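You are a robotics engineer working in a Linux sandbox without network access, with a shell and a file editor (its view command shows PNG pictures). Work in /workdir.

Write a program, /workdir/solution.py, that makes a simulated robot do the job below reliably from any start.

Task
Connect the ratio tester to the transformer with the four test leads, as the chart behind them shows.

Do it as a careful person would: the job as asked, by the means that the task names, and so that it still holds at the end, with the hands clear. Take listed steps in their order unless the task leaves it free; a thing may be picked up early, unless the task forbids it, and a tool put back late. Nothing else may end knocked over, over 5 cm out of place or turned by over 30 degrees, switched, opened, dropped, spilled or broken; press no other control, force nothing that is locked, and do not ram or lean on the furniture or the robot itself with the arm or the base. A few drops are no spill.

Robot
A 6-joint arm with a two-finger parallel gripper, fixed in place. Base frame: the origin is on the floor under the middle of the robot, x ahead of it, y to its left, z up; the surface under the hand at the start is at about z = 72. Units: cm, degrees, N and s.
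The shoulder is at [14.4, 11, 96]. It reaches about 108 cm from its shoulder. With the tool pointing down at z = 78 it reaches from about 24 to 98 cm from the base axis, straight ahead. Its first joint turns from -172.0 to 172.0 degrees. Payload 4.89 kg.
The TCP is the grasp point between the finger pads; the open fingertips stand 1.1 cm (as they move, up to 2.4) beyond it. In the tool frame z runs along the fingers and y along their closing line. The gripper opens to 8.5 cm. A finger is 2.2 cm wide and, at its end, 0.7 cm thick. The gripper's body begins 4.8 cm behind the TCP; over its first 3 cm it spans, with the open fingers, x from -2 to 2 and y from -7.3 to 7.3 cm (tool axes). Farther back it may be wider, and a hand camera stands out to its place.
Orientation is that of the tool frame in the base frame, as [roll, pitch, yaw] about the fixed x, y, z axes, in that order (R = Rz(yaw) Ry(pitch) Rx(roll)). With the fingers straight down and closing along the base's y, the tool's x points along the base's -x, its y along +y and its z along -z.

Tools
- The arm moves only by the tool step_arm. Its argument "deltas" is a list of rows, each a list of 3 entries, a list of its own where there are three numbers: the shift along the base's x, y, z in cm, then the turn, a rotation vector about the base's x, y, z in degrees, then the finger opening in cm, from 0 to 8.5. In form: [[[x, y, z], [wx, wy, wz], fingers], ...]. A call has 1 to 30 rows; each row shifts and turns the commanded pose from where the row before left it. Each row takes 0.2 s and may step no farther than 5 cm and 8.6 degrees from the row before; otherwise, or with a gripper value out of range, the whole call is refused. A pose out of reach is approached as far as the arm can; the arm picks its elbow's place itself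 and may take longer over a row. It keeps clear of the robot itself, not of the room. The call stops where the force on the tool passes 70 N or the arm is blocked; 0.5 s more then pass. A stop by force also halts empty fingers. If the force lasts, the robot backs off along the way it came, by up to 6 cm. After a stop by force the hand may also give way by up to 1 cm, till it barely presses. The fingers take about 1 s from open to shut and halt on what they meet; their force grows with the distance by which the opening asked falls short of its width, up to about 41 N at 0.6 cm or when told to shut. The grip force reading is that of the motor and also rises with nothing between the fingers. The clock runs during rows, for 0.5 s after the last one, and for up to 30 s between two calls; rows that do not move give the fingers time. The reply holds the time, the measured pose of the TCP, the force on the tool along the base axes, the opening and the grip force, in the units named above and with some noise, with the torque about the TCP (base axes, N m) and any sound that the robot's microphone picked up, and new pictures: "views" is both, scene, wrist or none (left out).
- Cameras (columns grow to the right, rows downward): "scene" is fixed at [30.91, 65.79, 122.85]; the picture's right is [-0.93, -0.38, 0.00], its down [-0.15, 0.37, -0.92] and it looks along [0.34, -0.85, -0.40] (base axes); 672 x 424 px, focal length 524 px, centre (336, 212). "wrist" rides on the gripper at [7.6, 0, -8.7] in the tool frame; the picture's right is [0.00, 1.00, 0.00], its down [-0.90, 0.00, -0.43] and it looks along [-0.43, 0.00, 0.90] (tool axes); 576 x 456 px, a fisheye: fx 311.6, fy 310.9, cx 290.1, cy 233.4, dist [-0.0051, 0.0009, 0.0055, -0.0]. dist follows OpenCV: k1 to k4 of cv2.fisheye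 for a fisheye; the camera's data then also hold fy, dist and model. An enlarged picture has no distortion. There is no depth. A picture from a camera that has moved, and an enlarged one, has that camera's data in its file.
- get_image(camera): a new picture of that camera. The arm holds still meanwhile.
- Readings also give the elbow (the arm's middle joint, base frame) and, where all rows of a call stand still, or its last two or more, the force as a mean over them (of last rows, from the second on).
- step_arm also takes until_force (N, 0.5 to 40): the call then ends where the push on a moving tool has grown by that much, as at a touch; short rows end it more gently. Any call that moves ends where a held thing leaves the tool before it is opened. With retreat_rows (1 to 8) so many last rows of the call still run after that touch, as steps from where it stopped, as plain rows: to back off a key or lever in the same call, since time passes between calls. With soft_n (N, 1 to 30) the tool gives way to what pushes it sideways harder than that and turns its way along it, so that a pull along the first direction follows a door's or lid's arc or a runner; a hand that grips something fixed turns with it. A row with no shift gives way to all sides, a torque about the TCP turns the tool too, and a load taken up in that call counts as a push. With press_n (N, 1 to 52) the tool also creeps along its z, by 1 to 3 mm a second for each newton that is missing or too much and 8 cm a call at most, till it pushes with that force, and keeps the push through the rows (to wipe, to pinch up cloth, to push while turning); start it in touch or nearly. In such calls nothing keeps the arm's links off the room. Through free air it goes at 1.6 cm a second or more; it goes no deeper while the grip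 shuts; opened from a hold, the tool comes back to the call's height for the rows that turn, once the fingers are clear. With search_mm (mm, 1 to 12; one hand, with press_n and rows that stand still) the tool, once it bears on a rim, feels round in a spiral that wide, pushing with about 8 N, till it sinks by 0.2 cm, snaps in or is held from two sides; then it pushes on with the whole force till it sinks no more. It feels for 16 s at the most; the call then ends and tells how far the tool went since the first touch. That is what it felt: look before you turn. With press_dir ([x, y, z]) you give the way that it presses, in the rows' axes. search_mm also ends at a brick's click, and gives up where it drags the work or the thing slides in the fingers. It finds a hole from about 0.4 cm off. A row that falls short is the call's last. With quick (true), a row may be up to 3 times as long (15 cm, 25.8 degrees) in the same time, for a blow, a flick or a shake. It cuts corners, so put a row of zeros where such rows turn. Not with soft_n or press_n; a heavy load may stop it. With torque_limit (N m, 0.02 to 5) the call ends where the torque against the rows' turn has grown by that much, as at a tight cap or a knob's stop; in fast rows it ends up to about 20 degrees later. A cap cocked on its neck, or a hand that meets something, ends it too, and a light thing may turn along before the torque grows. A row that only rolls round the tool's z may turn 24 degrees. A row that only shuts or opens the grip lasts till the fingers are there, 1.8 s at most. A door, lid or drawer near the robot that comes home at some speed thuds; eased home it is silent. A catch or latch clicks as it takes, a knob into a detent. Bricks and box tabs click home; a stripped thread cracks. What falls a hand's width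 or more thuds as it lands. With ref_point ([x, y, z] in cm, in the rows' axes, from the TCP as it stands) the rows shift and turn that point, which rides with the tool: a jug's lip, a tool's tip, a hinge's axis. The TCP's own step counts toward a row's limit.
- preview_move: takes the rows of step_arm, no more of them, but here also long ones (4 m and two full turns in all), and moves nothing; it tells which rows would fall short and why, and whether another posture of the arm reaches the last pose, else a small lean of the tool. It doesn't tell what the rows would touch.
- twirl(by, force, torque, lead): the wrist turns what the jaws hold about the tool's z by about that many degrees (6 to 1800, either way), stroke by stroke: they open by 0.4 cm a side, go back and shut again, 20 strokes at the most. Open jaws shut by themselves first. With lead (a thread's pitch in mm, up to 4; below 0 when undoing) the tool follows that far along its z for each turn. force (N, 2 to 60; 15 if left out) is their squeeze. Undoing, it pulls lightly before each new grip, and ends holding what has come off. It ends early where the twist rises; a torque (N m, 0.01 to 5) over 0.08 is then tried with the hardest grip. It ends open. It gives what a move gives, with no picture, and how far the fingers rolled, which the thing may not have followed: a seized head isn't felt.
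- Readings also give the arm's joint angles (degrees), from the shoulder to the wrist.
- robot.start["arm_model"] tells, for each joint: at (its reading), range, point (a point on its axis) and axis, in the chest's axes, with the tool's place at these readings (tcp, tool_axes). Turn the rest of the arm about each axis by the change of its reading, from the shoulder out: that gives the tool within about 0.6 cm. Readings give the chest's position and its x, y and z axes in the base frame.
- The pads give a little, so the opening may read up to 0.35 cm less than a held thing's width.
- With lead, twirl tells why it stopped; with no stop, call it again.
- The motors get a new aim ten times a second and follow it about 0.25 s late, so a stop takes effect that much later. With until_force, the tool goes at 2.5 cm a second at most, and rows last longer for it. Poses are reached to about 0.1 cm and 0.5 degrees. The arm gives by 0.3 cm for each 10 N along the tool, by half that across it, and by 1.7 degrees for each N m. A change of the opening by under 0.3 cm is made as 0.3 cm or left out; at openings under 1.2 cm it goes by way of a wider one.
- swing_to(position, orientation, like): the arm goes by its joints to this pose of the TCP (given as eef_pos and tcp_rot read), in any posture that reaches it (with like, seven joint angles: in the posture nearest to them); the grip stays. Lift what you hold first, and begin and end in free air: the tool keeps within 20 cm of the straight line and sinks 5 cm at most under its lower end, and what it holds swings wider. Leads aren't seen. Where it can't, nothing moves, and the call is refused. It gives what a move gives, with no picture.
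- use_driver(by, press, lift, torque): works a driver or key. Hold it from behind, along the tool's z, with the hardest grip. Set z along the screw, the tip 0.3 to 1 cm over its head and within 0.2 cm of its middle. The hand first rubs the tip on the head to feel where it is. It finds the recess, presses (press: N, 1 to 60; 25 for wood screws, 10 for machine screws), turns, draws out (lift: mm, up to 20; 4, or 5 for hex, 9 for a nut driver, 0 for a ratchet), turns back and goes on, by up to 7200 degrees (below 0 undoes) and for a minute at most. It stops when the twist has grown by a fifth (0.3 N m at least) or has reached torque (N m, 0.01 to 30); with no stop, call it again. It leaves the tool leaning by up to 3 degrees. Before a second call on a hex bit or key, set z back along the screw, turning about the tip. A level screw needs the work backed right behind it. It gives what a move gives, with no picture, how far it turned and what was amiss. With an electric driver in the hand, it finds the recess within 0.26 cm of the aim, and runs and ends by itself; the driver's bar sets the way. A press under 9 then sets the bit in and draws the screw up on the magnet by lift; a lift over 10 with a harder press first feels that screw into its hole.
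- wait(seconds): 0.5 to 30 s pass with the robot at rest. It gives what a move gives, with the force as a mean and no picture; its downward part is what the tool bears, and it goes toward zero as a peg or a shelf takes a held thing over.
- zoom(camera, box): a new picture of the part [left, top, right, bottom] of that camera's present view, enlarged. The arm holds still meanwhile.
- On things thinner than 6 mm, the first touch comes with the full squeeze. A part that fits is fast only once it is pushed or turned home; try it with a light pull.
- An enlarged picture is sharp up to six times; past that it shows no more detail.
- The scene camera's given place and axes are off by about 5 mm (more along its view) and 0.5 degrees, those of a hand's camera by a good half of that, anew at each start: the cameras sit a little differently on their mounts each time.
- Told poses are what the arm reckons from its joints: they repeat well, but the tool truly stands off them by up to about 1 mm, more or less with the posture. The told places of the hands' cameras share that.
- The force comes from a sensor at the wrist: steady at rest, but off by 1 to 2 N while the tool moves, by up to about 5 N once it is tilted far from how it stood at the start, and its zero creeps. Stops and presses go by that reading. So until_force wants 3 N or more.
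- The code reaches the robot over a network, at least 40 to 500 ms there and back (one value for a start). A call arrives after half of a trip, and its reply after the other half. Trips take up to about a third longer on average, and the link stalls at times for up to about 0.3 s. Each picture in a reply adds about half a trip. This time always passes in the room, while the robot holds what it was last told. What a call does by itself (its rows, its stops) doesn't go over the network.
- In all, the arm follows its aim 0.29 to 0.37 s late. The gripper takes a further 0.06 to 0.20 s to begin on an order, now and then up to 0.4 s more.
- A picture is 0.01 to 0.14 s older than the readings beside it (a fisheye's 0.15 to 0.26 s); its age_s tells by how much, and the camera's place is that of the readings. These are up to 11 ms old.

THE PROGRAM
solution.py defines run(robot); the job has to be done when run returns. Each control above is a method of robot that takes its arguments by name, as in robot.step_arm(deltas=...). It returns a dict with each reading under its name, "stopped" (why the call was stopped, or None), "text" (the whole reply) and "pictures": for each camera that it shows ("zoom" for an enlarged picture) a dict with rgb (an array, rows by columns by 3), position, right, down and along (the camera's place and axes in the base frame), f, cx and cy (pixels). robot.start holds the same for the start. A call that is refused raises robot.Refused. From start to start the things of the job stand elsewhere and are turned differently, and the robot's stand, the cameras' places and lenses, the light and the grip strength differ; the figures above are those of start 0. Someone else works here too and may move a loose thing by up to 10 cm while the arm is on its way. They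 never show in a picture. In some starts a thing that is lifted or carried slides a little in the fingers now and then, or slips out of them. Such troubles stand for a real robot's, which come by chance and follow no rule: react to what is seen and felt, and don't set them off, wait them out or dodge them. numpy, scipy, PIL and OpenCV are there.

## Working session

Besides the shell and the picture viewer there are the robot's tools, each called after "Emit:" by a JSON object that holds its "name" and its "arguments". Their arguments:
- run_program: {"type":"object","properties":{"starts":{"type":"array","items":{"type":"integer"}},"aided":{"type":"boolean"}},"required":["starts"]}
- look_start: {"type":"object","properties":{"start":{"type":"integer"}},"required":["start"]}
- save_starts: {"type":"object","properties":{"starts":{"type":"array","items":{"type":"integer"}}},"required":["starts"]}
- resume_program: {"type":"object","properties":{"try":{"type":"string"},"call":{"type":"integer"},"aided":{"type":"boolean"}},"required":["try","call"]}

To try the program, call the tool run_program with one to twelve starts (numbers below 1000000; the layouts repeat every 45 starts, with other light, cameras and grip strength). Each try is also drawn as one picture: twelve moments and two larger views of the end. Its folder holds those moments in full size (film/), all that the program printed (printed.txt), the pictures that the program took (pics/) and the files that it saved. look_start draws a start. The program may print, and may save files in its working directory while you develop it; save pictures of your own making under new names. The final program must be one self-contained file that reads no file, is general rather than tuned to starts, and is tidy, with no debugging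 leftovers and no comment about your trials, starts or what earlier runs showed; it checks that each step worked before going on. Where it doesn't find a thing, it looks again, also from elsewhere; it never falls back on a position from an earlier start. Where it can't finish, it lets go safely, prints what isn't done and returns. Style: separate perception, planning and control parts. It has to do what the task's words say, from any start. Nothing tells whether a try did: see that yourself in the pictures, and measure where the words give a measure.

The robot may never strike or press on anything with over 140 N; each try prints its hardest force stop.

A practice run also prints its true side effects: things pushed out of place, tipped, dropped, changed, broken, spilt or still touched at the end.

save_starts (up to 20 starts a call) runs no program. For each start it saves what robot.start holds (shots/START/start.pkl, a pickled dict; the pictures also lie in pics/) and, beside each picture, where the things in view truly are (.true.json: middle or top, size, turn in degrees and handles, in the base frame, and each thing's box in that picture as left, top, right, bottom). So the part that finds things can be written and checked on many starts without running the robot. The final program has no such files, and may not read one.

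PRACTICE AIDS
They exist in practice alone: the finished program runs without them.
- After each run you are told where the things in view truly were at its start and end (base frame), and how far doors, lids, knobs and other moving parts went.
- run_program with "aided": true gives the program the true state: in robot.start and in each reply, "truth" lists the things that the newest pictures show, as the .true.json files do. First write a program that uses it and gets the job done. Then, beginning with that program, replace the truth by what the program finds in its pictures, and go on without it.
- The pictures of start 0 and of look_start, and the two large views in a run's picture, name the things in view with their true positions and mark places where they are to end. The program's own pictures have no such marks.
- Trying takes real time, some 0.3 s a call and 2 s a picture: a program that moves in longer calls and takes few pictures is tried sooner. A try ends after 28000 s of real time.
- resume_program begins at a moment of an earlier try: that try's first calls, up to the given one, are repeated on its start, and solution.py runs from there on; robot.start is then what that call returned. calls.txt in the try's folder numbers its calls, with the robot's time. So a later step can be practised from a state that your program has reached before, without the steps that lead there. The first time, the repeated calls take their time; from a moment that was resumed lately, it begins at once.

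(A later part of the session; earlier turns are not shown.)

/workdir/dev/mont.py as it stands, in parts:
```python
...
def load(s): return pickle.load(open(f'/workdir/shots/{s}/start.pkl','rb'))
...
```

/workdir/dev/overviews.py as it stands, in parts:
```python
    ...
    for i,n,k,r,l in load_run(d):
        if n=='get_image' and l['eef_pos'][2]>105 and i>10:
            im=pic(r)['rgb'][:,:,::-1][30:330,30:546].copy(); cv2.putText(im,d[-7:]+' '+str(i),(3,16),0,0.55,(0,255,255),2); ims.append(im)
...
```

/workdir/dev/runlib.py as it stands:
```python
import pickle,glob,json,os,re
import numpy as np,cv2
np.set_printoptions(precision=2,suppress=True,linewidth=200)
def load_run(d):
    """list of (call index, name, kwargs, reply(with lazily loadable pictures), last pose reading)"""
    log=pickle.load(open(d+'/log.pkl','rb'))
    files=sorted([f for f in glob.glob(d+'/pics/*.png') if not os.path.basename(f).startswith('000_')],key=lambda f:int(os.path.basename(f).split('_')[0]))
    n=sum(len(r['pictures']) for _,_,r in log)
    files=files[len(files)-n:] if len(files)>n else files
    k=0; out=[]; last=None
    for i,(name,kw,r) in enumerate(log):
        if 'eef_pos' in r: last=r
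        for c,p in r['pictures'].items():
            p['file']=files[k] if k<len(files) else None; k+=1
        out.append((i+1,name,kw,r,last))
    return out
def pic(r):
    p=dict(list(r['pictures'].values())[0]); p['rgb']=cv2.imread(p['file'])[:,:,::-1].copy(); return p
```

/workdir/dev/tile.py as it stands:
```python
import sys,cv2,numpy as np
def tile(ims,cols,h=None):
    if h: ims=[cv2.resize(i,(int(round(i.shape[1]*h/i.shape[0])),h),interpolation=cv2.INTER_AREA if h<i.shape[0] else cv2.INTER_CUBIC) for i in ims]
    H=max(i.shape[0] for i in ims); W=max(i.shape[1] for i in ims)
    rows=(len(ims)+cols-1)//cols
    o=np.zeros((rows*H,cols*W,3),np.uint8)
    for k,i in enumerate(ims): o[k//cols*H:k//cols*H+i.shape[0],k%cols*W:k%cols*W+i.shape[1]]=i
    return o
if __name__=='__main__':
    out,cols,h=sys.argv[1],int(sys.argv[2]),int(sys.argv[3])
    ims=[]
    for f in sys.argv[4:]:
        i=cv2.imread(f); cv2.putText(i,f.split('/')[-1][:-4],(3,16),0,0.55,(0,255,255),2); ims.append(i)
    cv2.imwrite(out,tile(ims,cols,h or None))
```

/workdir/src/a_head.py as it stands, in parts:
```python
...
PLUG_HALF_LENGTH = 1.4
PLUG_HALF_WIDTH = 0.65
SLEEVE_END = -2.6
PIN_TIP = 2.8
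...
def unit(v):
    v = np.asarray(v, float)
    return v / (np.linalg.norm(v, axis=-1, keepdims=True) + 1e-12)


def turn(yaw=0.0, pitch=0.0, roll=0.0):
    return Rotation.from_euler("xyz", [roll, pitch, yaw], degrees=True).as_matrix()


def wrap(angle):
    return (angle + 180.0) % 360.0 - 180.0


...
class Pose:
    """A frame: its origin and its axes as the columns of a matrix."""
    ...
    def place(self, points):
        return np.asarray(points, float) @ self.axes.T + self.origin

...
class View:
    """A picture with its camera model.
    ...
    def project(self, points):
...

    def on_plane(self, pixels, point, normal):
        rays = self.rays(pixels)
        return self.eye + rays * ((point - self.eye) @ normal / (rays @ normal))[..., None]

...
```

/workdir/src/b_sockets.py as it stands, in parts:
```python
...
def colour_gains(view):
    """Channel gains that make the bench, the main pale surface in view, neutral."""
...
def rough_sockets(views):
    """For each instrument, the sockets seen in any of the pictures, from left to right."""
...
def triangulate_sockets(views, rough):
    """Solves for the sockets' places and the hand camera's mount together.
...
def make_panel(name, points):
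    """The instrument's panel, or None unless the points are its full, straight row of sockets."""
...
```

View /workdir/dev/out/a.png

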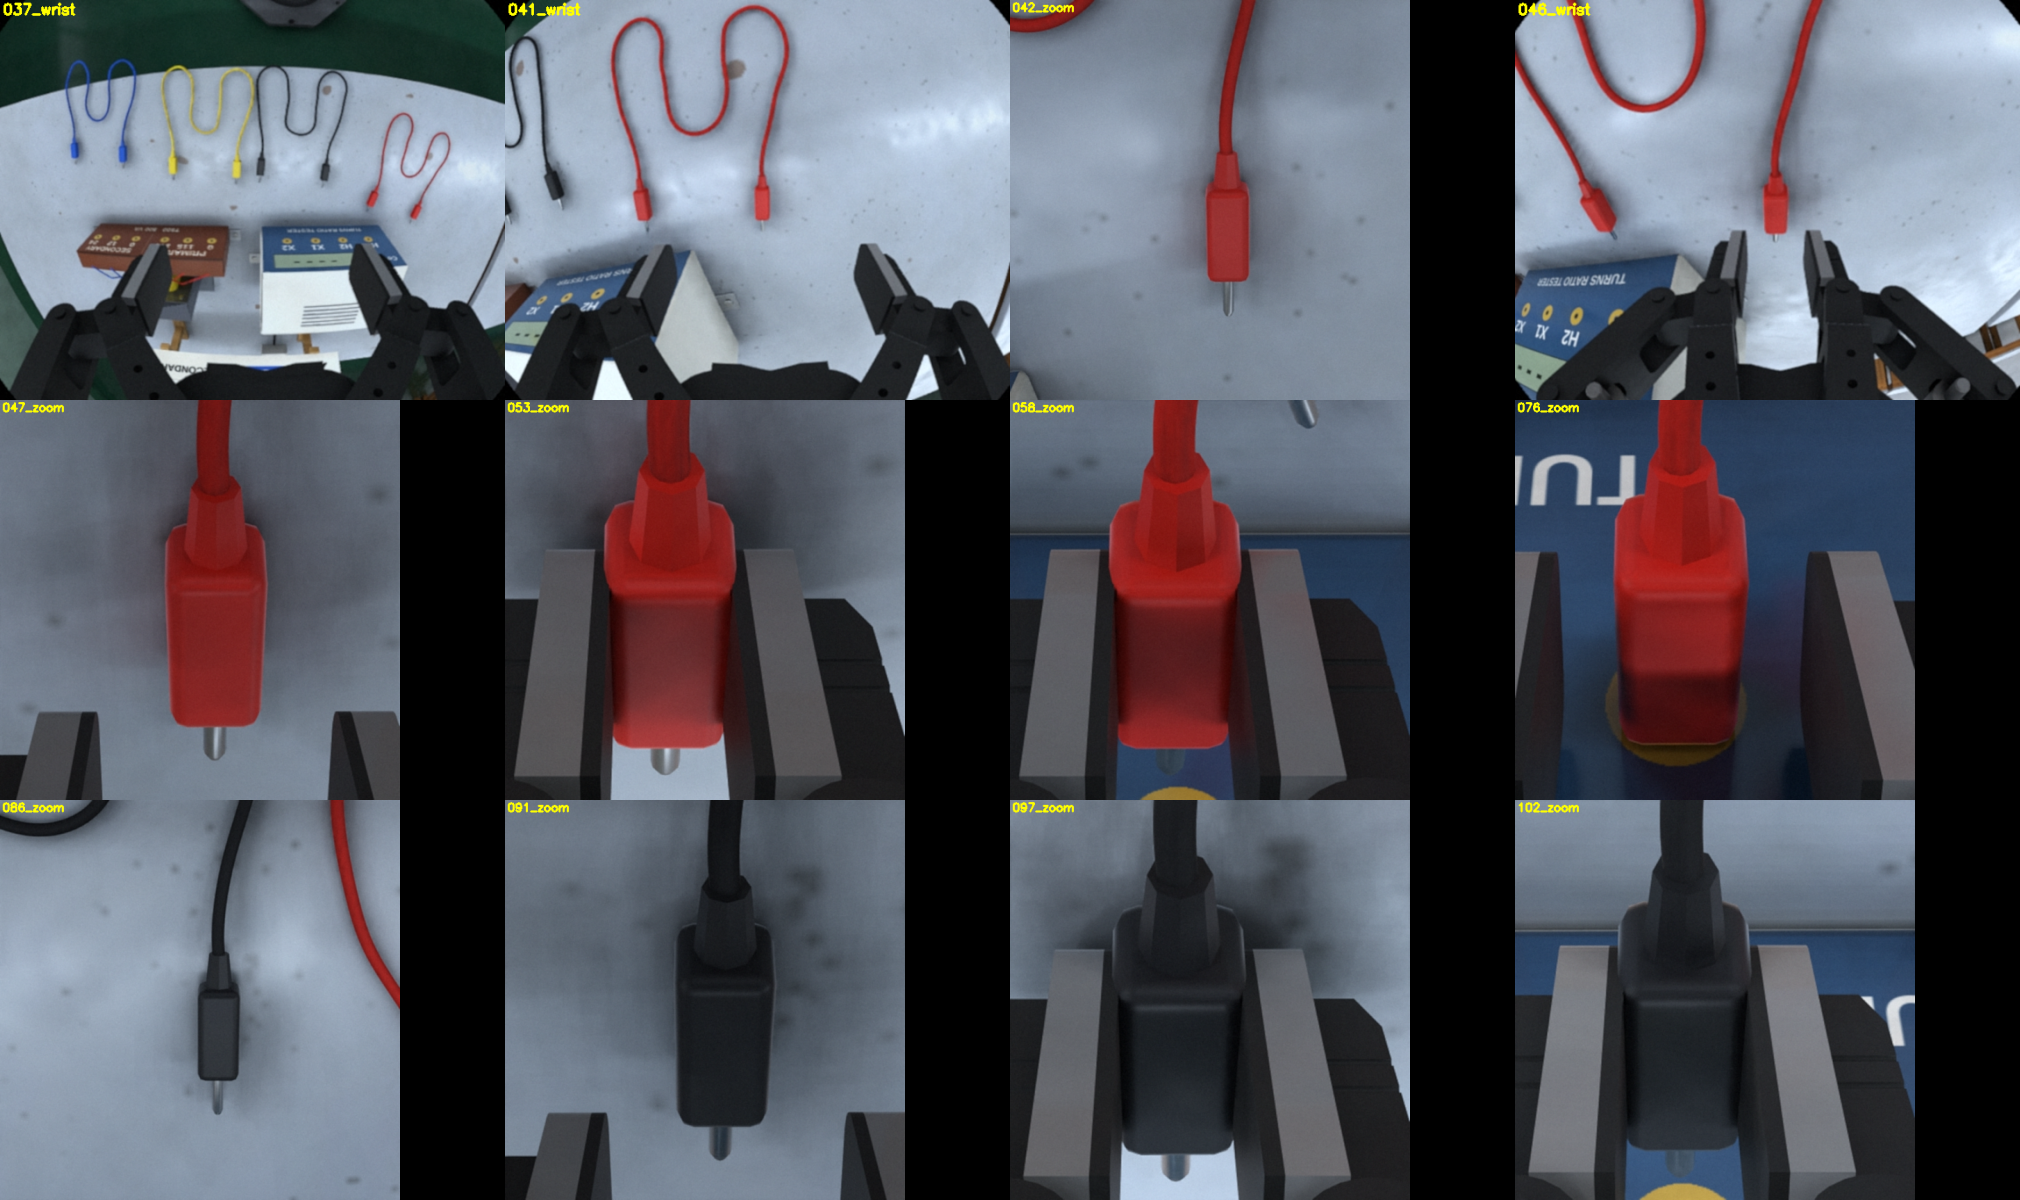

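```bash
cd /workdir && grep -v push runs/012_start1/notes.txt | cut -c1-130 | sed -n 20,60p; cat > dev/hov.py <<'E'
import sys; sys.path.insert(0,'dev')
from runlib import *
from tile import tile
d=sys.argv[1]; lo,hi=int(sys.argv[2]),int(sys.argv[3]); ims=[]
for i,n,k,r,l in load_run(d):
    if n=='get_image' and lo<=i<=hi:
        im=pic(r)['rgb'][:,:,::-1][0:400,30:546].copy(); cv2.putText(im,str(i),(3,16),0,0.55,(0,255,255),2); ims.append(im)
cv2.imwrite('dev/out/a.png',tile(ims,4,int(sys.argv[4]) if len(sys.argv)>4 else 360))
E
python dev/hov.py runs/012_start1 160 260
```

```text
[115]   held grasp [-0.13 -0.03  2.22] 20.1 1.27 [ 0.81 -0.15  0.2 ]                  
[119]   held front [-0.11 -0.02  2.24] 20.2 1.27 [ 1.14 -0.04 -0.27]     
[121]   in 0.14 [ 1.6 -0.2 -1.4] True
[122]   search 0.99 stopped in row 3: it sank and bears again, or is held from two sides; the commanded pose is now the measured o
[133]   held released [0.03 0.02 2.2 ] 20.4 2.59 [ 0.76  0.02 -0.76]        snap       
[137] yellow 1 plug [ 68.5  -48.12  72.64] 12.0
[141]   now [ 68.5  -48.12  72.64] 12.0
[147]   grasp None [-0.07 -0.02  0.01] 1.27 31.2
[150]   held grasp [-0.23  0.02  2.19] 20.4 1.27 [ 0.59 -0.51  0.61]                  
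[154]   held front [-0.23 -0.03  2.26] 20.3 1.27 [ 0.91  0.01 -0.8 ]     
[156]   in 0.22 [ 1.4  0.2 -0.6] True
[157]   search 1.19 stopped in row 3: it sank and bears again, or is held from two sides; the commanded pose is now the measured o
[167]   held released [-0.21 -0.01  2.2 ] 20.3 2.59 [ 0.83 -0.68 -1.33]       snap       
[171] black 1 plug [ 65.3  -29.1   72.64] -1.0
[175]   now [ 65.3  -29.1   72.64] -1.0
[181]   grasp None [ 0.01 -0.01 -0.01] 1.32 30.7
[184]   held grasp [-0.17  0.01  2.14] 20.1 1.32 [ 0.56  0.46 -1.03]                  
[188]   held front [-0.14  0.01  2.19] 20.1 1.27 [ 1.34  0.32 -0.7 ]     
[190]   in 0.56 [-3.9  0.8  1.7] False
[201]   held released [-0.11 -0.01  2.16] 20.0 2.59 [ 1.1  -0.16 -0.46]       snap       
[205] yellow 0 plug [ 66.1  -37.22  72.64] 12.0
[209]   now [ 66.1  -37.22  72.64] 12.0
[215]   grasp None [-0.03  0.04 -0.02] 1.32 30.8
[218]   held grasp [-0.19 -0.04  2.14] 20.0 1.32 [ 1.25  0.17 -0.43]                  
[222]   held front [-0.2   0.03  2.16] 19.91 1.27 [ -0.19 -36.31  -3.01]     
[224]   in -0.12 [ -2.8 -29.6  -3.8] True
[225]   search 0.11 None
[243]   held released [ 3.09 -0.78  5.68] 1.29 2.59 [ 0.96  0.03 -0.44]                      
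[247] blue 0 plug [ 62.3  -55.69  72.64] -172.0
[251]   now [ 62.3  -55.69  72.64] -172.0
[251] skip
[254] red 1 plug [ 68.11 -23.25  72.74] -29.0
[258]   now [ 68.11 -23.25  72.74] -29.0
[264]   grasp stopped in row 1: the force on the tool changed by as much as was asked; the commanded pose now lies on the row's li
[267]   held grasp [-0.13  0.02  2.41] 20.2 1.32 [ 0.87 -1.19  1.92]                         
[271]   held front [-0.13 -0.03  2.43] 19.0 1.27 [ 0.76 -0.02 -0.72]     
[273]   in 0.04 [-0.3  0.6 -0.4] True
[274]   search 0.9 stopped in row 3: it sank and bears again, or is held from two sides; the commanded pose is now the measured on
[285]   held released [-0.11  0.02  2.5 ] 17.6 2.59 [ 0.6   0.54 -1.08]         snap      
```

View /workdir/dev/out/a.png

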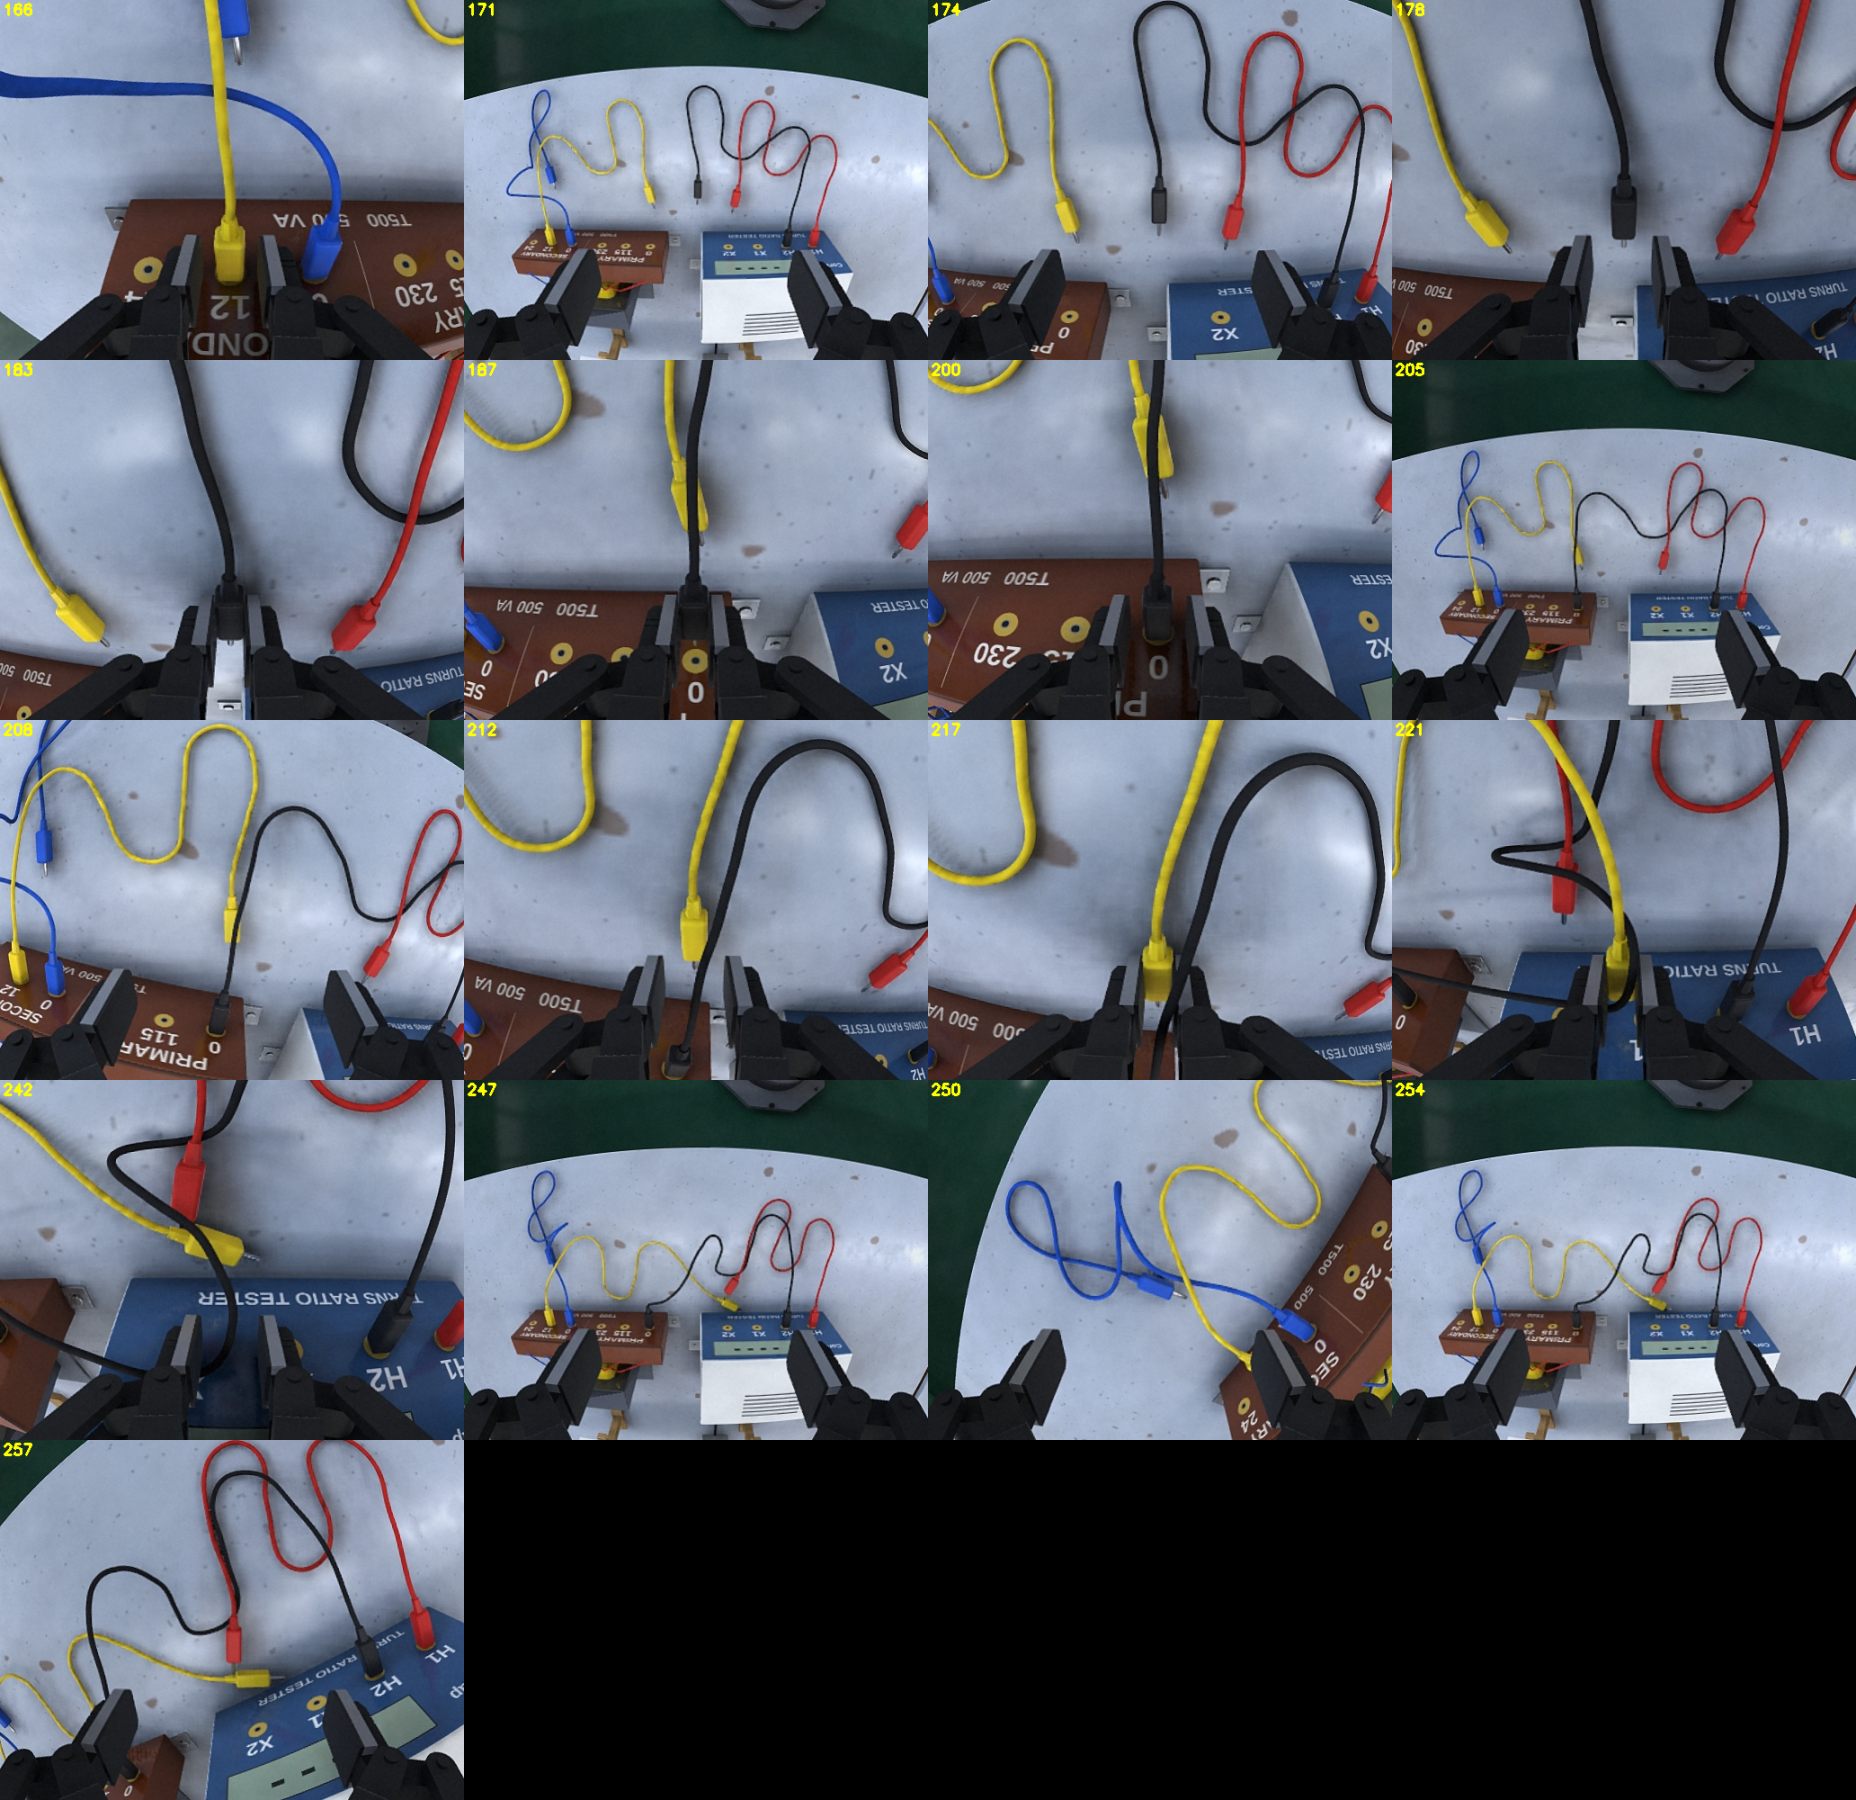

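```bash
cd /workdir && ls shots/16 && python - <<'E'
import json,glob
f=glob.glob('shots/16/**/*.true.json',recursive=True); print(f)
for t in json.load(open(f[0])) if f else []: print(t)
E
cat dev/stats.py | head -40; cat dev/lib0.py | head -40
```

```text
pics
start.pkl
['shots/16/pics/000_wrist.true.json', 'shots/16/pics/000_scene.true.json']
time_s
things
import json,numpy as np
for s in range(50):
    seen={}
    names=set()
    for c in ('scene','wrist'):
        for t in json.load(open(f'shots/{s}/pics/000_{c}.true.json'))['things']:
            names.add(t['name'])
            if 'plug' in t['name']: seen[(t['name'],tuple(t['centre']))]=t
    L=sorted(seen.values(),key=lambda t:-t['centre'][1])
    print(s,' '.join(f"{t['name'][:3]}({t['centre'][0]:.0f},{t['centre'][1]:.0f},{t['centre'][2]-72:.1f}|{t['yaw']+90:.0f}{'' if t['tilt']==90 else '/%d'%t['tilt']})" for t in L), [n for n in names if 'plug' not in n and 'lead' not in n] or '')
import numpy as np, pickle, cv2
from scipy.spatial.transform import Rotation as Rot
DOWN=np.diag([-1.,1,-1])
def ori(yaw,tilt):
    return Rot.from_euler('z',yaw,degrees=True).as_matrix()@Rot.from_euler('y',-tilt,degrees=True).as_matrix()@DOWN
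class A:
    def __init__(s,robot):
        s.r=robot; s.last=robot.start; s.g=float(np.clip(robot.start['width'],0,8.5)); s.log=[]
    @property
    def p(s): return np.array(s.last['eef_pos'])
    @property
    def R(s): return Rot.from_euler('xyz',s.last['tcp_rot'],degrees=True).as_matrix()
    def rec(s,tag,r):
        s.log.append((tag,r)); 
        if 'eef_pos' in r: s.last=r
        print(tag,'|',' '.join(l for l in r['text'].split('\n') if not l.startswith(('joint','elbow','chest')))[:600]); return r
    def go(s,p,R=None,g=None,step=4.5,tag='go',**k):
        if g is not None: s.g=g
        d=np.array(p)-s.p; w=Rot.from_matrix((R if R is not None else s.R)@s.R.T).as_rotvec(degrees=True)
        n=int(max(1,np.ceil(np.linalg.norm(d)/step),np.ceil(np.linalg.norm(w)/8)))
        return s.rec(tag,s.r.step_arm(deltas=[[list(d/n),list(w/n),s.g]]*n,**k))
    def grip(s,g,**k):
        s.g=g; return s.rec('grip',s.r.step_arm(deltas=[[[0,0,0],[0,0,0],g]],**k))
    def pic(s,cam='wrist',tag='pic'): return s.rec(tag,s.r.get_image(camera=cam))
    def zoom(s,box,cam='wrist',tag='zoom'): return s.rec(tag,s.r.zoom(camera=cam,box=[int(b) for b in box]))
    def save(s): pickle.dump(s.log,open('log.pkl','wb'))
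```

```bash
cd /workdir && python - <<'E'
import json
for t in json.load(open('shots/16/pics/000_wrist.true.json'))['things'][:3]: print(t)
E
cat dev/t_rings.py | head -30; python dev/tile.py dev/out/a.png 3 456 shots/{16,23,29,33,39,43}/pics/000_wrist.png
```

```text
{'name': 'red test lead', 'centre': [46.5, 1.1, 72.2], 'corners': [[56.6, 1.1, 72.6], [50.5, 10.4, 72.6], [38.2, 3.3, 72.2], [45.3, -7.4, 72.2]], 'top_z': 72.6, 'box': [486, 210, 545, 292]}
{'name': 'red plug', 'centre': [52.5, 11.8, 72.6], 'size': [1.3, 1.3, 5.4], 'yaw': -56.0, 'tilt': 90, 'foot_top_z': [72.0, 73.3], 'box': [540, 263, 548, 280]}
{'name': 'red plug', 'centre': [58.7, 2.5, 72.6], 'size': [1.3, 1.3, 5.4], 'yaw': -56.0, 'tilt': 90, 'foot_top_z': [72.0, 73.3], 'box': [502, 289, 513, 306]}
import pickle,sys
exec(open('src/a_head.py').read()+open('src/b_sockets.py').read())
import json
for s in range(50):
    d=pickle.load(open(f'shots/{s}/start.pkl','rb'))
    o=[]
    for cam in ('wrist','scene'):
        v=View(d['pictures'][cam]); v=View(v.picture,gains=colour_gains(v))
        for n,g in rough_sockets([v]).items():
            if g: o.append(f"{cam[0]}{n[:2]} x{np.median([q[0] for q in g]):.0f}:"+','.join(f'{q[1]:.0f}' for q in g))
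    print(s,' | '.join(o))
```

View /workdir/dev/out/a.png

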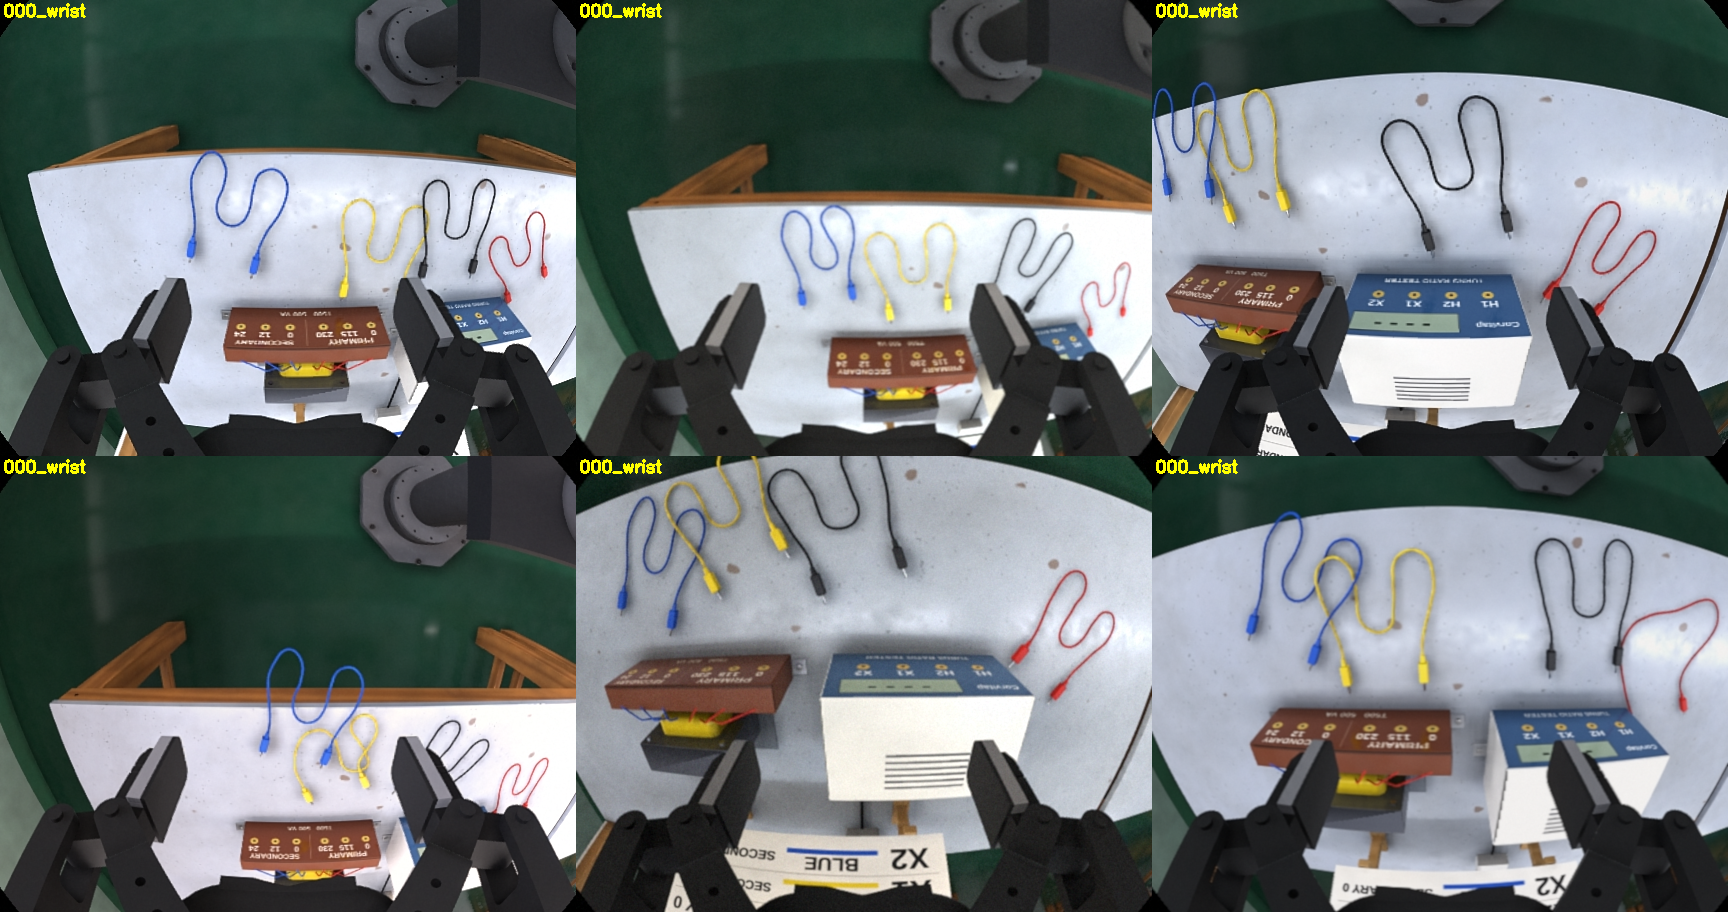

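```bash
cd /workdir && cat > dev/rel.py <<'E'
import pickle,sys,json
exec(open('src/a_head.py').read()+open('src/b_sockets.py').read())
out={}
for s in range(45):
    d=pickle.load(open(f'shots/{s}/start.pkl','rb'))
    est=[]
    for cam in ('wrist','scene'):
        v=View(d['pictures'][cam]); v=View(v.picture,gains=colour_gains(v))
        R=rough_sockets([v]); w=1 if cam=='wrist' else 0
        if len(R['tester'])==4: est.append((w,np.mean(R['tester'],0)+[0,7.5,0]))
        if len(R['transformer'])==6: est.append((w,R['transformer'][0]+[0,28,0]))
    seen={}
    for c in ('scene','wrist'):
        for t in json.load(open(f'shots/{s}/pics/000_{c}.true.json'))['things']:
            if 'plug' in t['name']: seen[(t['name'],tuple(t['centre']))]=t
    if not est: print(s,'?'); continue
    h=max(est,key=lambda e:e[0])[1]; h[0]=round((h[0]-58.5)/5)*5+58.5
    L=sorted(seen.values(),key=lambda t:-t['centre'][1])
    out[s]=(h,L)
    print(s,f'H1 {h[0]:.1f},{h[1]:.0f}',' '.join(f"{t['name'][0] if t['name'][:3]!='bla' else 'k'}({t['centre'][0]-h[0]:.0f},{t['centre'][1]-h[1]:.0f}|{wrap(t['yaw']+90):.0f})" for t in L))
pickle.dump(out,open('dev/rel.pkl','wb'))
E
python dev/rel.py; python dev/tile.py dev/out/a.png 2 424 shots/{43,33}/pics/000_scene.png
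```

```text
0 H1 73.5,6 r(-3,12|-15) r(-6,1|-15) k(-11,-9|-4) k(-12,-20|-4) y(-11,-24|-4) y(-12,-35|-4) b(-15,-45|-8) b(-16,-56|-8)
1 H1 73.5,-9 r(-4,-2|-10) k(-8,-9|-1) r(-6,-14|-9) k(-8,-20|-1) y(-7,-28|12) y(-5,-39|12) b(-11,-49|12) b(-9,-60|12)
2 H1 73.5,6 r(-10,10|18) r(-7,-1|18) k(-10,-10|18) k(-6,-21|18) y(-17,-26|29) y(-12,-37|26) b(-12,-42|-17) b(-14,-53|-14)
3 H1 63.5,-4 r(-10,13|22) r(-6,3|22) k(-8,-7|5) k(-7,-18|5) y(-8,-27|-12) y(-10,-38|-12) b(-10,-50|23) b(-5,-61|23)
4 H1 63.5,10 r(-11,7|21) r(-7,-4|24) k(-8,-9|-26) k(-12,-19|-21) y(-11,-25|-16) y(-14,-36|-16) b(-8,-41|-29) b(-13,-50|-24)
5 H1 73.5,6 r(-4,14|-6) r(-5,2|-6) k(-5,-8|3) k(-4,-19|3) y(-11,-24|1) y(-10,-35|1) b(-14,-42|-2) b(-14,-54|-2)
6 ?
7 H1 68.5,1 r(-4,12|-17) r(-7,2|-17) k(-9,-11|-24) k(-14,-21|-24) y(-8,-28|4) y(-8,-39|4) b(-5,-46|-31) b(-11,-55|-32)
8 H1 68.5,1 r(-8,9|-8) r(-10,-2|-8) k(-9,-8|13) k(-6,-19|13) y(-7,-25|9) y(-5,-36|9) b(-10,-44|16) b(-7,-55|16)
9 H1 73.5,-4 r(-9,10|-14) r(-11,-1|-14) k(-11,-10|25) y(-7,-15|3) k(-6,-20|24) y(-7,-26|4) b(-8,-52|25) b(-4,-62|25)
10 H1 73.5,-9 r(-6,13|1) r(-6,2|1) k(-6,-6|-6) k(-7,-17|-6) y(-11,-28|20) b(-8,-34|-12) y(-8,-39|20) b(-11,-45|-12)
11 H1 73.5,-9 r(-7,10|-6) r(-8,-1|-9) k(-8,-8|-17) k(-11,-18|-16) y(-10,-26|-19) y(-14,-36|-19) b(-9,-48|-9) b(-11,-59|-9)
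12 H1 73.5,-10 r(-11,7|13) r(-8,-4|13) k(-6,-9|12) y(-13,-18|5) k(-4,-20|12) y(-12,-30|5) b(-6,-48|3) b(-5,-59|3)
13 H1 68.5,11 r(-2,22|-16) r(-5,11|-16) k(-8,-7|-25) k(-13,-18|-25) y(-5,-26|-14) y(-8,-37|-14) b(-8,-49|17) b(-4,-60|17)
14 H1 73.5,11 r(-4,17|-12) r(-7,6|-12) k(-5,-8|-17) k(-8,-19|-17) y(-6,-29|-6) y(-8,-40|-6) b(-4,-48|4) b(-4,-60|4)
15 H1 63.5,3 r(3,18|15) r(6,7|15) k(-8,-13|1) y(-18,-17|3) k(-8,-24|1) y(-18,-28|3) b(-6,-52|-36) b(-12,-61|-36)
16 H1 58.5,-4 r(-6,16|34) r(0,7|34) k(-8,-7|3) k(-8,-18|2) y(-4,-22|-4) y(-4,-33|-3) b(-10,-48|-16) b(-13,-59|-16)
17 H1 63.5,11 r(-9,8|-1) r(-9,-3|-1) k(-5,-10|6) k(-4,-21|6) y(-13,-27|2) y(-12,-38|-4) b(-9,-43|-24) b(-14,-53|-24)
18 H1 68.5,6 r(-1,18|4) r(-0,7|4) k(-12,-8|9) k(-12,-19|4) y(-9,-25|3) y(-9,-37|0) b(-9,-44|-2) b(-9,-55|-2)
19 H1 68.5,-8 r(-8,4|-12) r(-10,-7|-12) k(-8,-13|-14) k(-11,-24|-14) y(-7,-29|2) y(-6,-40|2) b(-13,-44|15) b(-10,-55|15)
20 H1 73.5,-7 r(1,23|-22) r(-3,13|-22) k(-6,-8|10) k(-4,-19|10) y(-11,-23|-4) y(-12,-34|-3) b(-9,-46|-19) b(-12,-57|-19)
21 H1 63.5,1 r(-6,17|1) r(-6,6|1) k(-10,-8|-3) k(-10,-19|-2) y(-6,-26|-30) y(-12,-35|-30) b(-7,-49|12) b(-4,-60|12)
22 H1 68.5,1 r(-4,9|-36) r(-11,-1|-36) k(-6,-10|-7) k(-8,-21|-7) y(-12,-25|9) y(-12,-36|10) b(-9,-47|-21) b(-13,-57|-22)
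23 H1 68.5,1 r(-1,21|28) r(4,11|28) k(-7,-13|-18) k(-10,-23|-18) y(-9,-31|10) y(-7,-42|10) b(-12,-49|7) b(-10,-59|2)
24 H1 58.5,-10 r(-10,13|-5) r(-11,2|-5) k(-5,-5|-11) k(-7,-16|-11) y(-10,-30|-5) y(-11,-41|-5) b(-9,-45|-6) b(-10,-56|-6)
25 ?
26 H1 73.5,1 r(-1,18|3) r(0,7|3) k(-5,-9|-34) k(-11,-18|-34) y(-11,-25|-16) y(-14,-36|-16) b(-12,-45|-20) b(-16,-55|-20)
27 H1 68.5,6 r(-10,12|17) r(-7,1|17) k(-12,-7|31) k(-6,-17|31) y(-12,-27|15) y(-10,-38|15) b(-10,-46|14) b(-7,-57|14)
28 H1 73.5,1 r(-3,10|-27) r(-8,-0|-27) k(-9,-5|3) k(-8,-16|3) y(-10,-29|18) y(-7,-40|13) b(-5,-51|-9) b(-8,-61|-13)
29 H1 73.5,6 r(8,21|-28) r(3,11|-28) k(-9,2|15) k(-6,-9|15) y(-12,-30|9) y(-10,-41|9) b(-15,-44|-8) b(-16,-55|-6)
30 H1 68.5,2 r(-9,9|-10) r(-11,-2|-10) k(-8,-7|13) k(-6,-18|14) y(-10,-26|-28) y(-15,-36|-29) b(-12,-44|26) b(-7,-54|26)
31 H1 58.5,-10 r(-5,-1|1) k(-8,-8|4) r(-5,-12|-2) k(-8,-19|4) y(-5,-27|-14) b(-8,-34|-25) y(-8,-38|-10) b(-13,-44|-28)
32 H1 63.5,6 r(-6,5|-19) r(-10,-6|-19) k(-12,-11|14) k(-9,-22|14) y(-5,-30|-5) y(-6,-41|-5) b(-9,-49|20) b(-5,-59|20)
33 H1 73.5,-4 r(4,20|3) r(5,9|3) k(-5,-12|-30) k(-11,-22|-30) y(-12,-29|25) b(-18,-37|-16) y(-9,-40|23) b(-21,-48|-15)
34 ?
35 H1 58.5,6 r(-9,6|9) r(-7,-5|9) k(-9,-11|7) k(-8,-22|7) y(-7,-28|11) y(-5,-39|11) b(-12,-42|-28) b(-17,-52|-28)
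36 H1 73.5,6 r(-6,12|-35) r(-12,3|-35) k(-11,-11|25) k(-6,-21|27) y(-13,-23|7) y(-13,-34|3) b(-7,-47|-28) b(-12,-57|-28)
37 H1 63.5,2 r(-3,8|-39) r(-10,-0|-39) k(-5,-9|-3) k(-5,-21|-3) y(-12,-27|-26) y(-17,-37|-29) b(-10,-50|10) b(-8,-61|10)
38 H1 63.5,11 r(-4,6|-20) r(-8,-4|-20) k(-10,-11|-9) k(-11,-22|-9) y(-10,-29|-3) y(-11,-40|-3) b(-6,-48|3) b(-5,-59|3)
39 H1 68.5,-4 r(6,18|-35) r(-0,9|-35) k(-13,-10|18) k(-10,-21|18) y(-16,-26|26) y(-11,-36|24) b(-6,-44|-21) b(-11,-55|-23)
40 H1 63.5,-0 r(-4,14|-35) r(-11,5|-35) k(-12,-10|9) y(-10,-14|-11) k(-10,-21|11) y(-13,-24|-11) b(-5,-40|-13) b(-7,-51|-13)
41 H1 63.5,1 r(-10,9|-19) r(-15,2|-10) k(-9,-7|-13) k(-14,-17|-24) y(-8,-25|7) y(-7,-36|7) b(-13,-42|12) b(-11,-53|12)
42 H1 73.5,11 r(-11,-2|15) k(-6,-9|-3) r(-8,-13|17) k(-5,-20|-1) y(-6,-31|-29) b(-5,-37|1) y(-11,-41|-27) b(-5,-48|1)
43 H1 68.5,-9 r(-0,18|33) k(-9,-0|5) k(-8,-12|5) y(-6,-30|3) y(-6,-41|4) b(-9,-45|-26) b(-14,-55|-28)
44 H1 68.5,1 r(-7,15|-11) r(-10,4|-11) k(-10,-5|-20) k(-14,-16|-20) y(-5,-24|-15) y(-8,-35|-15) b(-11,-46|20) b(-7,-56|20)
```

View /workdir/dev/out/a.png

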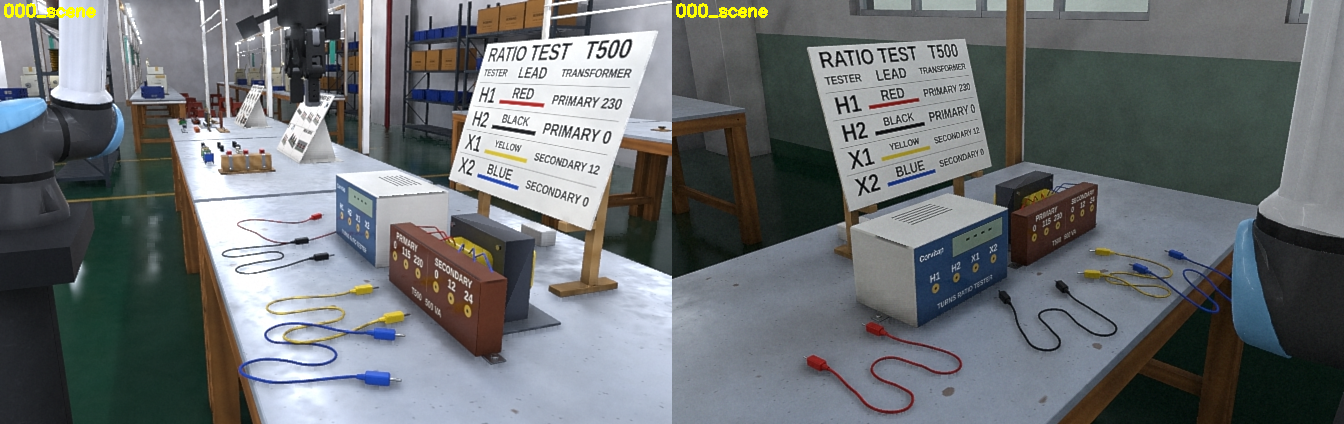

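```bash
cd /workdir && cat > src/c_plugs.py <<'E'


# ======================================================================
# Perception: plugs and cables
# ======================================================================

def _rounded_box(half, radius):
    ways = unit([way for way in itertools.product((0, 1, 2), repeat=3) if any(way)])
    corner = np.asarray(half) - radius + radius * ways
    return np.vstack([corner * signs for signs in itertools.product((-1, 1), repeat=3)])


def _turned_shape(*rings):
    angles = np.linspace(0, 2 * np.pi, 16, endpoint=False)
    return np.vstack([np.c_[np.full(16, x), r * np.cos(angles), r * np.sin(angles)] for x, r in rings])


# The convex parts of a plug, as points in its frame.
PLUG_PARTS = {
    "body": _rounded_box((PLUG_HALF_LENGTH, PLUG_HALF_WIDTH, PLUG_HALF_WIDTH), 0.17),
    "sleeve": _turned_shape((-PLUG_HALF_LENGTH, 0.44), (SLEEVE_END, 0.31)),
    "pin": _turned_shape((PLUG_HALF_LENGTH, 0.19), (PIN_TIP - 0.2, 0.19), (PIN_TIP - 0.07, 0.14), (PIN_TIP, 0.03)),
    "cable": _turned_shape((SLEEVE_END, 0.24), (SLEEVE_END - 1.5, 0.4)),
}
# Weights of red, green and blue that make each lead stand out from a grey ground.
CONTRAST = {"red": (1, -1, 0), "yellow": (0, 1, -1), "blue": (-1, 0, 1), "black": (-0.3, -0.5, -0.2)}


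def plug_outline(view, plug):
    """Points of the plug's frame on its outline, their normals in the picture, and which are the pin's."""
    scale = view.scale(plug.origin)
    corners = {name: np.float32(view.project(plug.place(points))) for name, points in PLUG_PARTS.items()}
    hulls = {name: cv2.convexHull(pixels, returnPoints=False).ravel() for name, pixels in corners.items()}
    outline = []
    for name in ("body", "sleeve", "pin"):
        loop = np.r_[hulls[name], hulls[name][0]]
        lengths = np.r_[0, np.cumsum(np.linalg.norm(np.diff(corners[name][loop], axis=0), axis=1))]
        for length in np.arange(0, lengths[-1], 0.06 * scale):
            edge = np.searchsorted(lengths, length, "right") - 1
            share = (length - lengths[edge]) / (lengths[edge + 1] - lengths[edge])
            blend, ends = np.array([1 - share, share]), loop[edge:edge + 2]
            pixel = tuple((blend @ corners[name][ends]).tolist())
            if all(cv2.pointPolygonTest(corners[other][hulls[other]], pixel, True) < -0.05 * scale
                   for other in hulls if other != name):
                along = unit(corners[name][ends[1]] - corners[name][ends[0]])
                outline.append((blend @ PLUG_PARTS[name][ends], (along[1], -along[0]), name == "pin"))
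    return (np.array(column) for column in zip(*outline))
E
python - <<'E'
import re
s=open('/workdir/src/a_head.py').read()
s=s.replace('''    def on_plane(self''','''    def scale(self, point):
        """Pixels for each cm at a point."""
        return self.focal[0] / np.linalg.norm(point - self.eye)

    def on_plane(self''')
open('/workdir/src/a_head.py','w').write(s)
E
cat > dev/devlib.py <<'E'
import sys; sys.path.insert(0,'/workdir/dev')
from runlib import *
from tile import tile
import glob
for f in sorted(glob.glob('/workdir/src/[a-y]_*.py')): exec(open(f).read())
def pose_of(l): return Pose(np.array(l['eef_pos'],float),turn(*l['tcp_rot'][::-1]))
def truth_plugs(truth):
    out=[]
    for t in truth or []:
        if t['name'].endswith(' plug'):
            ax=turn(t['yaw']+90,t['tilt']-90)
            out.append((t['name'].split()[0],Pose(np.array(t['centre'])+[0,0,.04]-0.1*ax[:,0],ax)))
    return out
def calibrate(run):
    W=[(i,r,l) for i,n,k,r,l in run if n=='get_image'][:9]
    g=colour_gains(View(pic(W[0][1])))
    views=[View(pic(r),gains=g) for i,r,l in W[1:]]
    m,S=triangulate_sockets(views,rough_sockets(views))
    return m,g,{n:make_panel(n,S[n]) for n in S}
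def calibrated(d):
    run=load_run(d); f=d+'/cal.pkl'
    if os.path.exists(f):
        m,g,S=pickle.load(open(f,'rb')); return run,m,g,{n:make_panel(n,S[n]) for n in S}
    m,g,P=calibrate(run); pickle.dump((m,g,{n:[s.origin for s in p.sockets.values()] for n,p in P.items()}),open(f,'wb')); return run,m,g,P
def bgr(v): return np.clip(v.rgb,0,255).astype(np.uint8)[:,:,::-1].copy()
def draw_outline(im,v,plug,col=(0,255,0)):
    P,N,pin=plug_outline(v,plug)
    for p,n in zip(v.project(plug.place(P)),N):
        cv2.circle(im,tuple(np.int32(p*16).tolist()),20,col,-1,cv2.LINE_AA,4)
    return im
E
cat > dev/t2.py <<'E'
from devlib import *
run,m,g,P=calibrated('runs/012_start0'); ims=[]
for i,n,k,r,l in run:
    if n=='zoom' and i in (34,37,43,47,78,113):
        v=View(pic(r),m,g,pose_of(l))
        c,t=min(truth_plugs(r['truth']),key=lambda p:np.linalg.norm(p[1].origin-v.hand.origin))
        ims.append(draw_outline(bgr(v),v,t)); print(i,c,t.origin)
cv2.imwrite('dev/out/a.png',tile(ims,3))
E
PYTHONPATH=dev python dev/t2.py
```

```text
Traceback (most recent call last):
  File "/workdir/dev/t2.py", line 1, in <module>
    from devlib import *
  File "/workdir/dev/devlib.py", line 2, in <module>
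    from runlib import *
  File "/workdir/dev/runlib.py", line 2, in <module>
    import numpy as np,cv2
ModuleNotFoundError: No module named 'cv2'
```

View /workdir/dev/out/a.png

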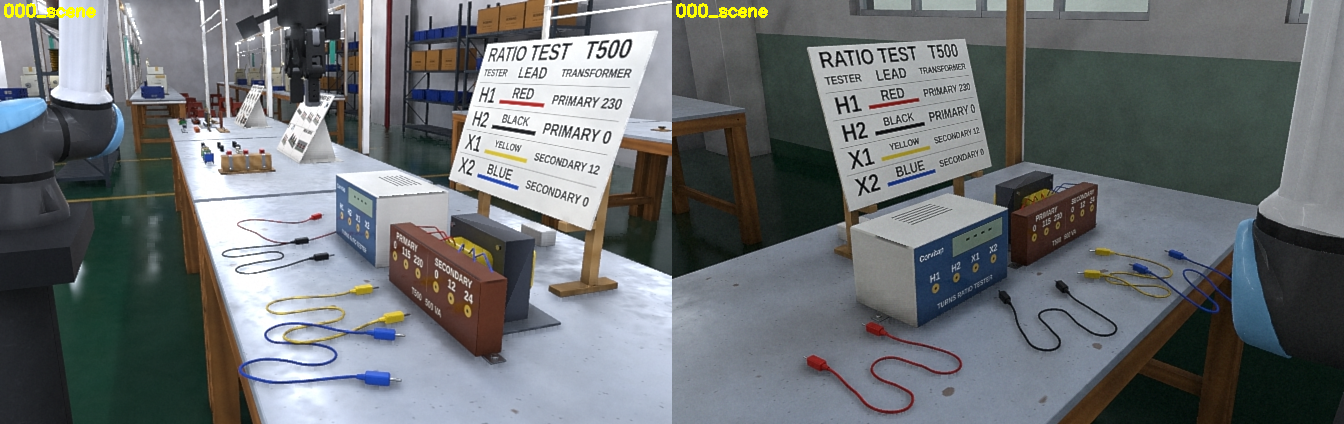

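```bash
cd /workdir && python dev/t2.py
```

```text
34 red [70.5  18.33 72.64]
43 red [70.5  18.43 72.74]
47 red [69.2   5.9  77.34]
78 black [62.7  -2.39 72.74]
113 blue [ 57.3  -49.49  72.74]
```

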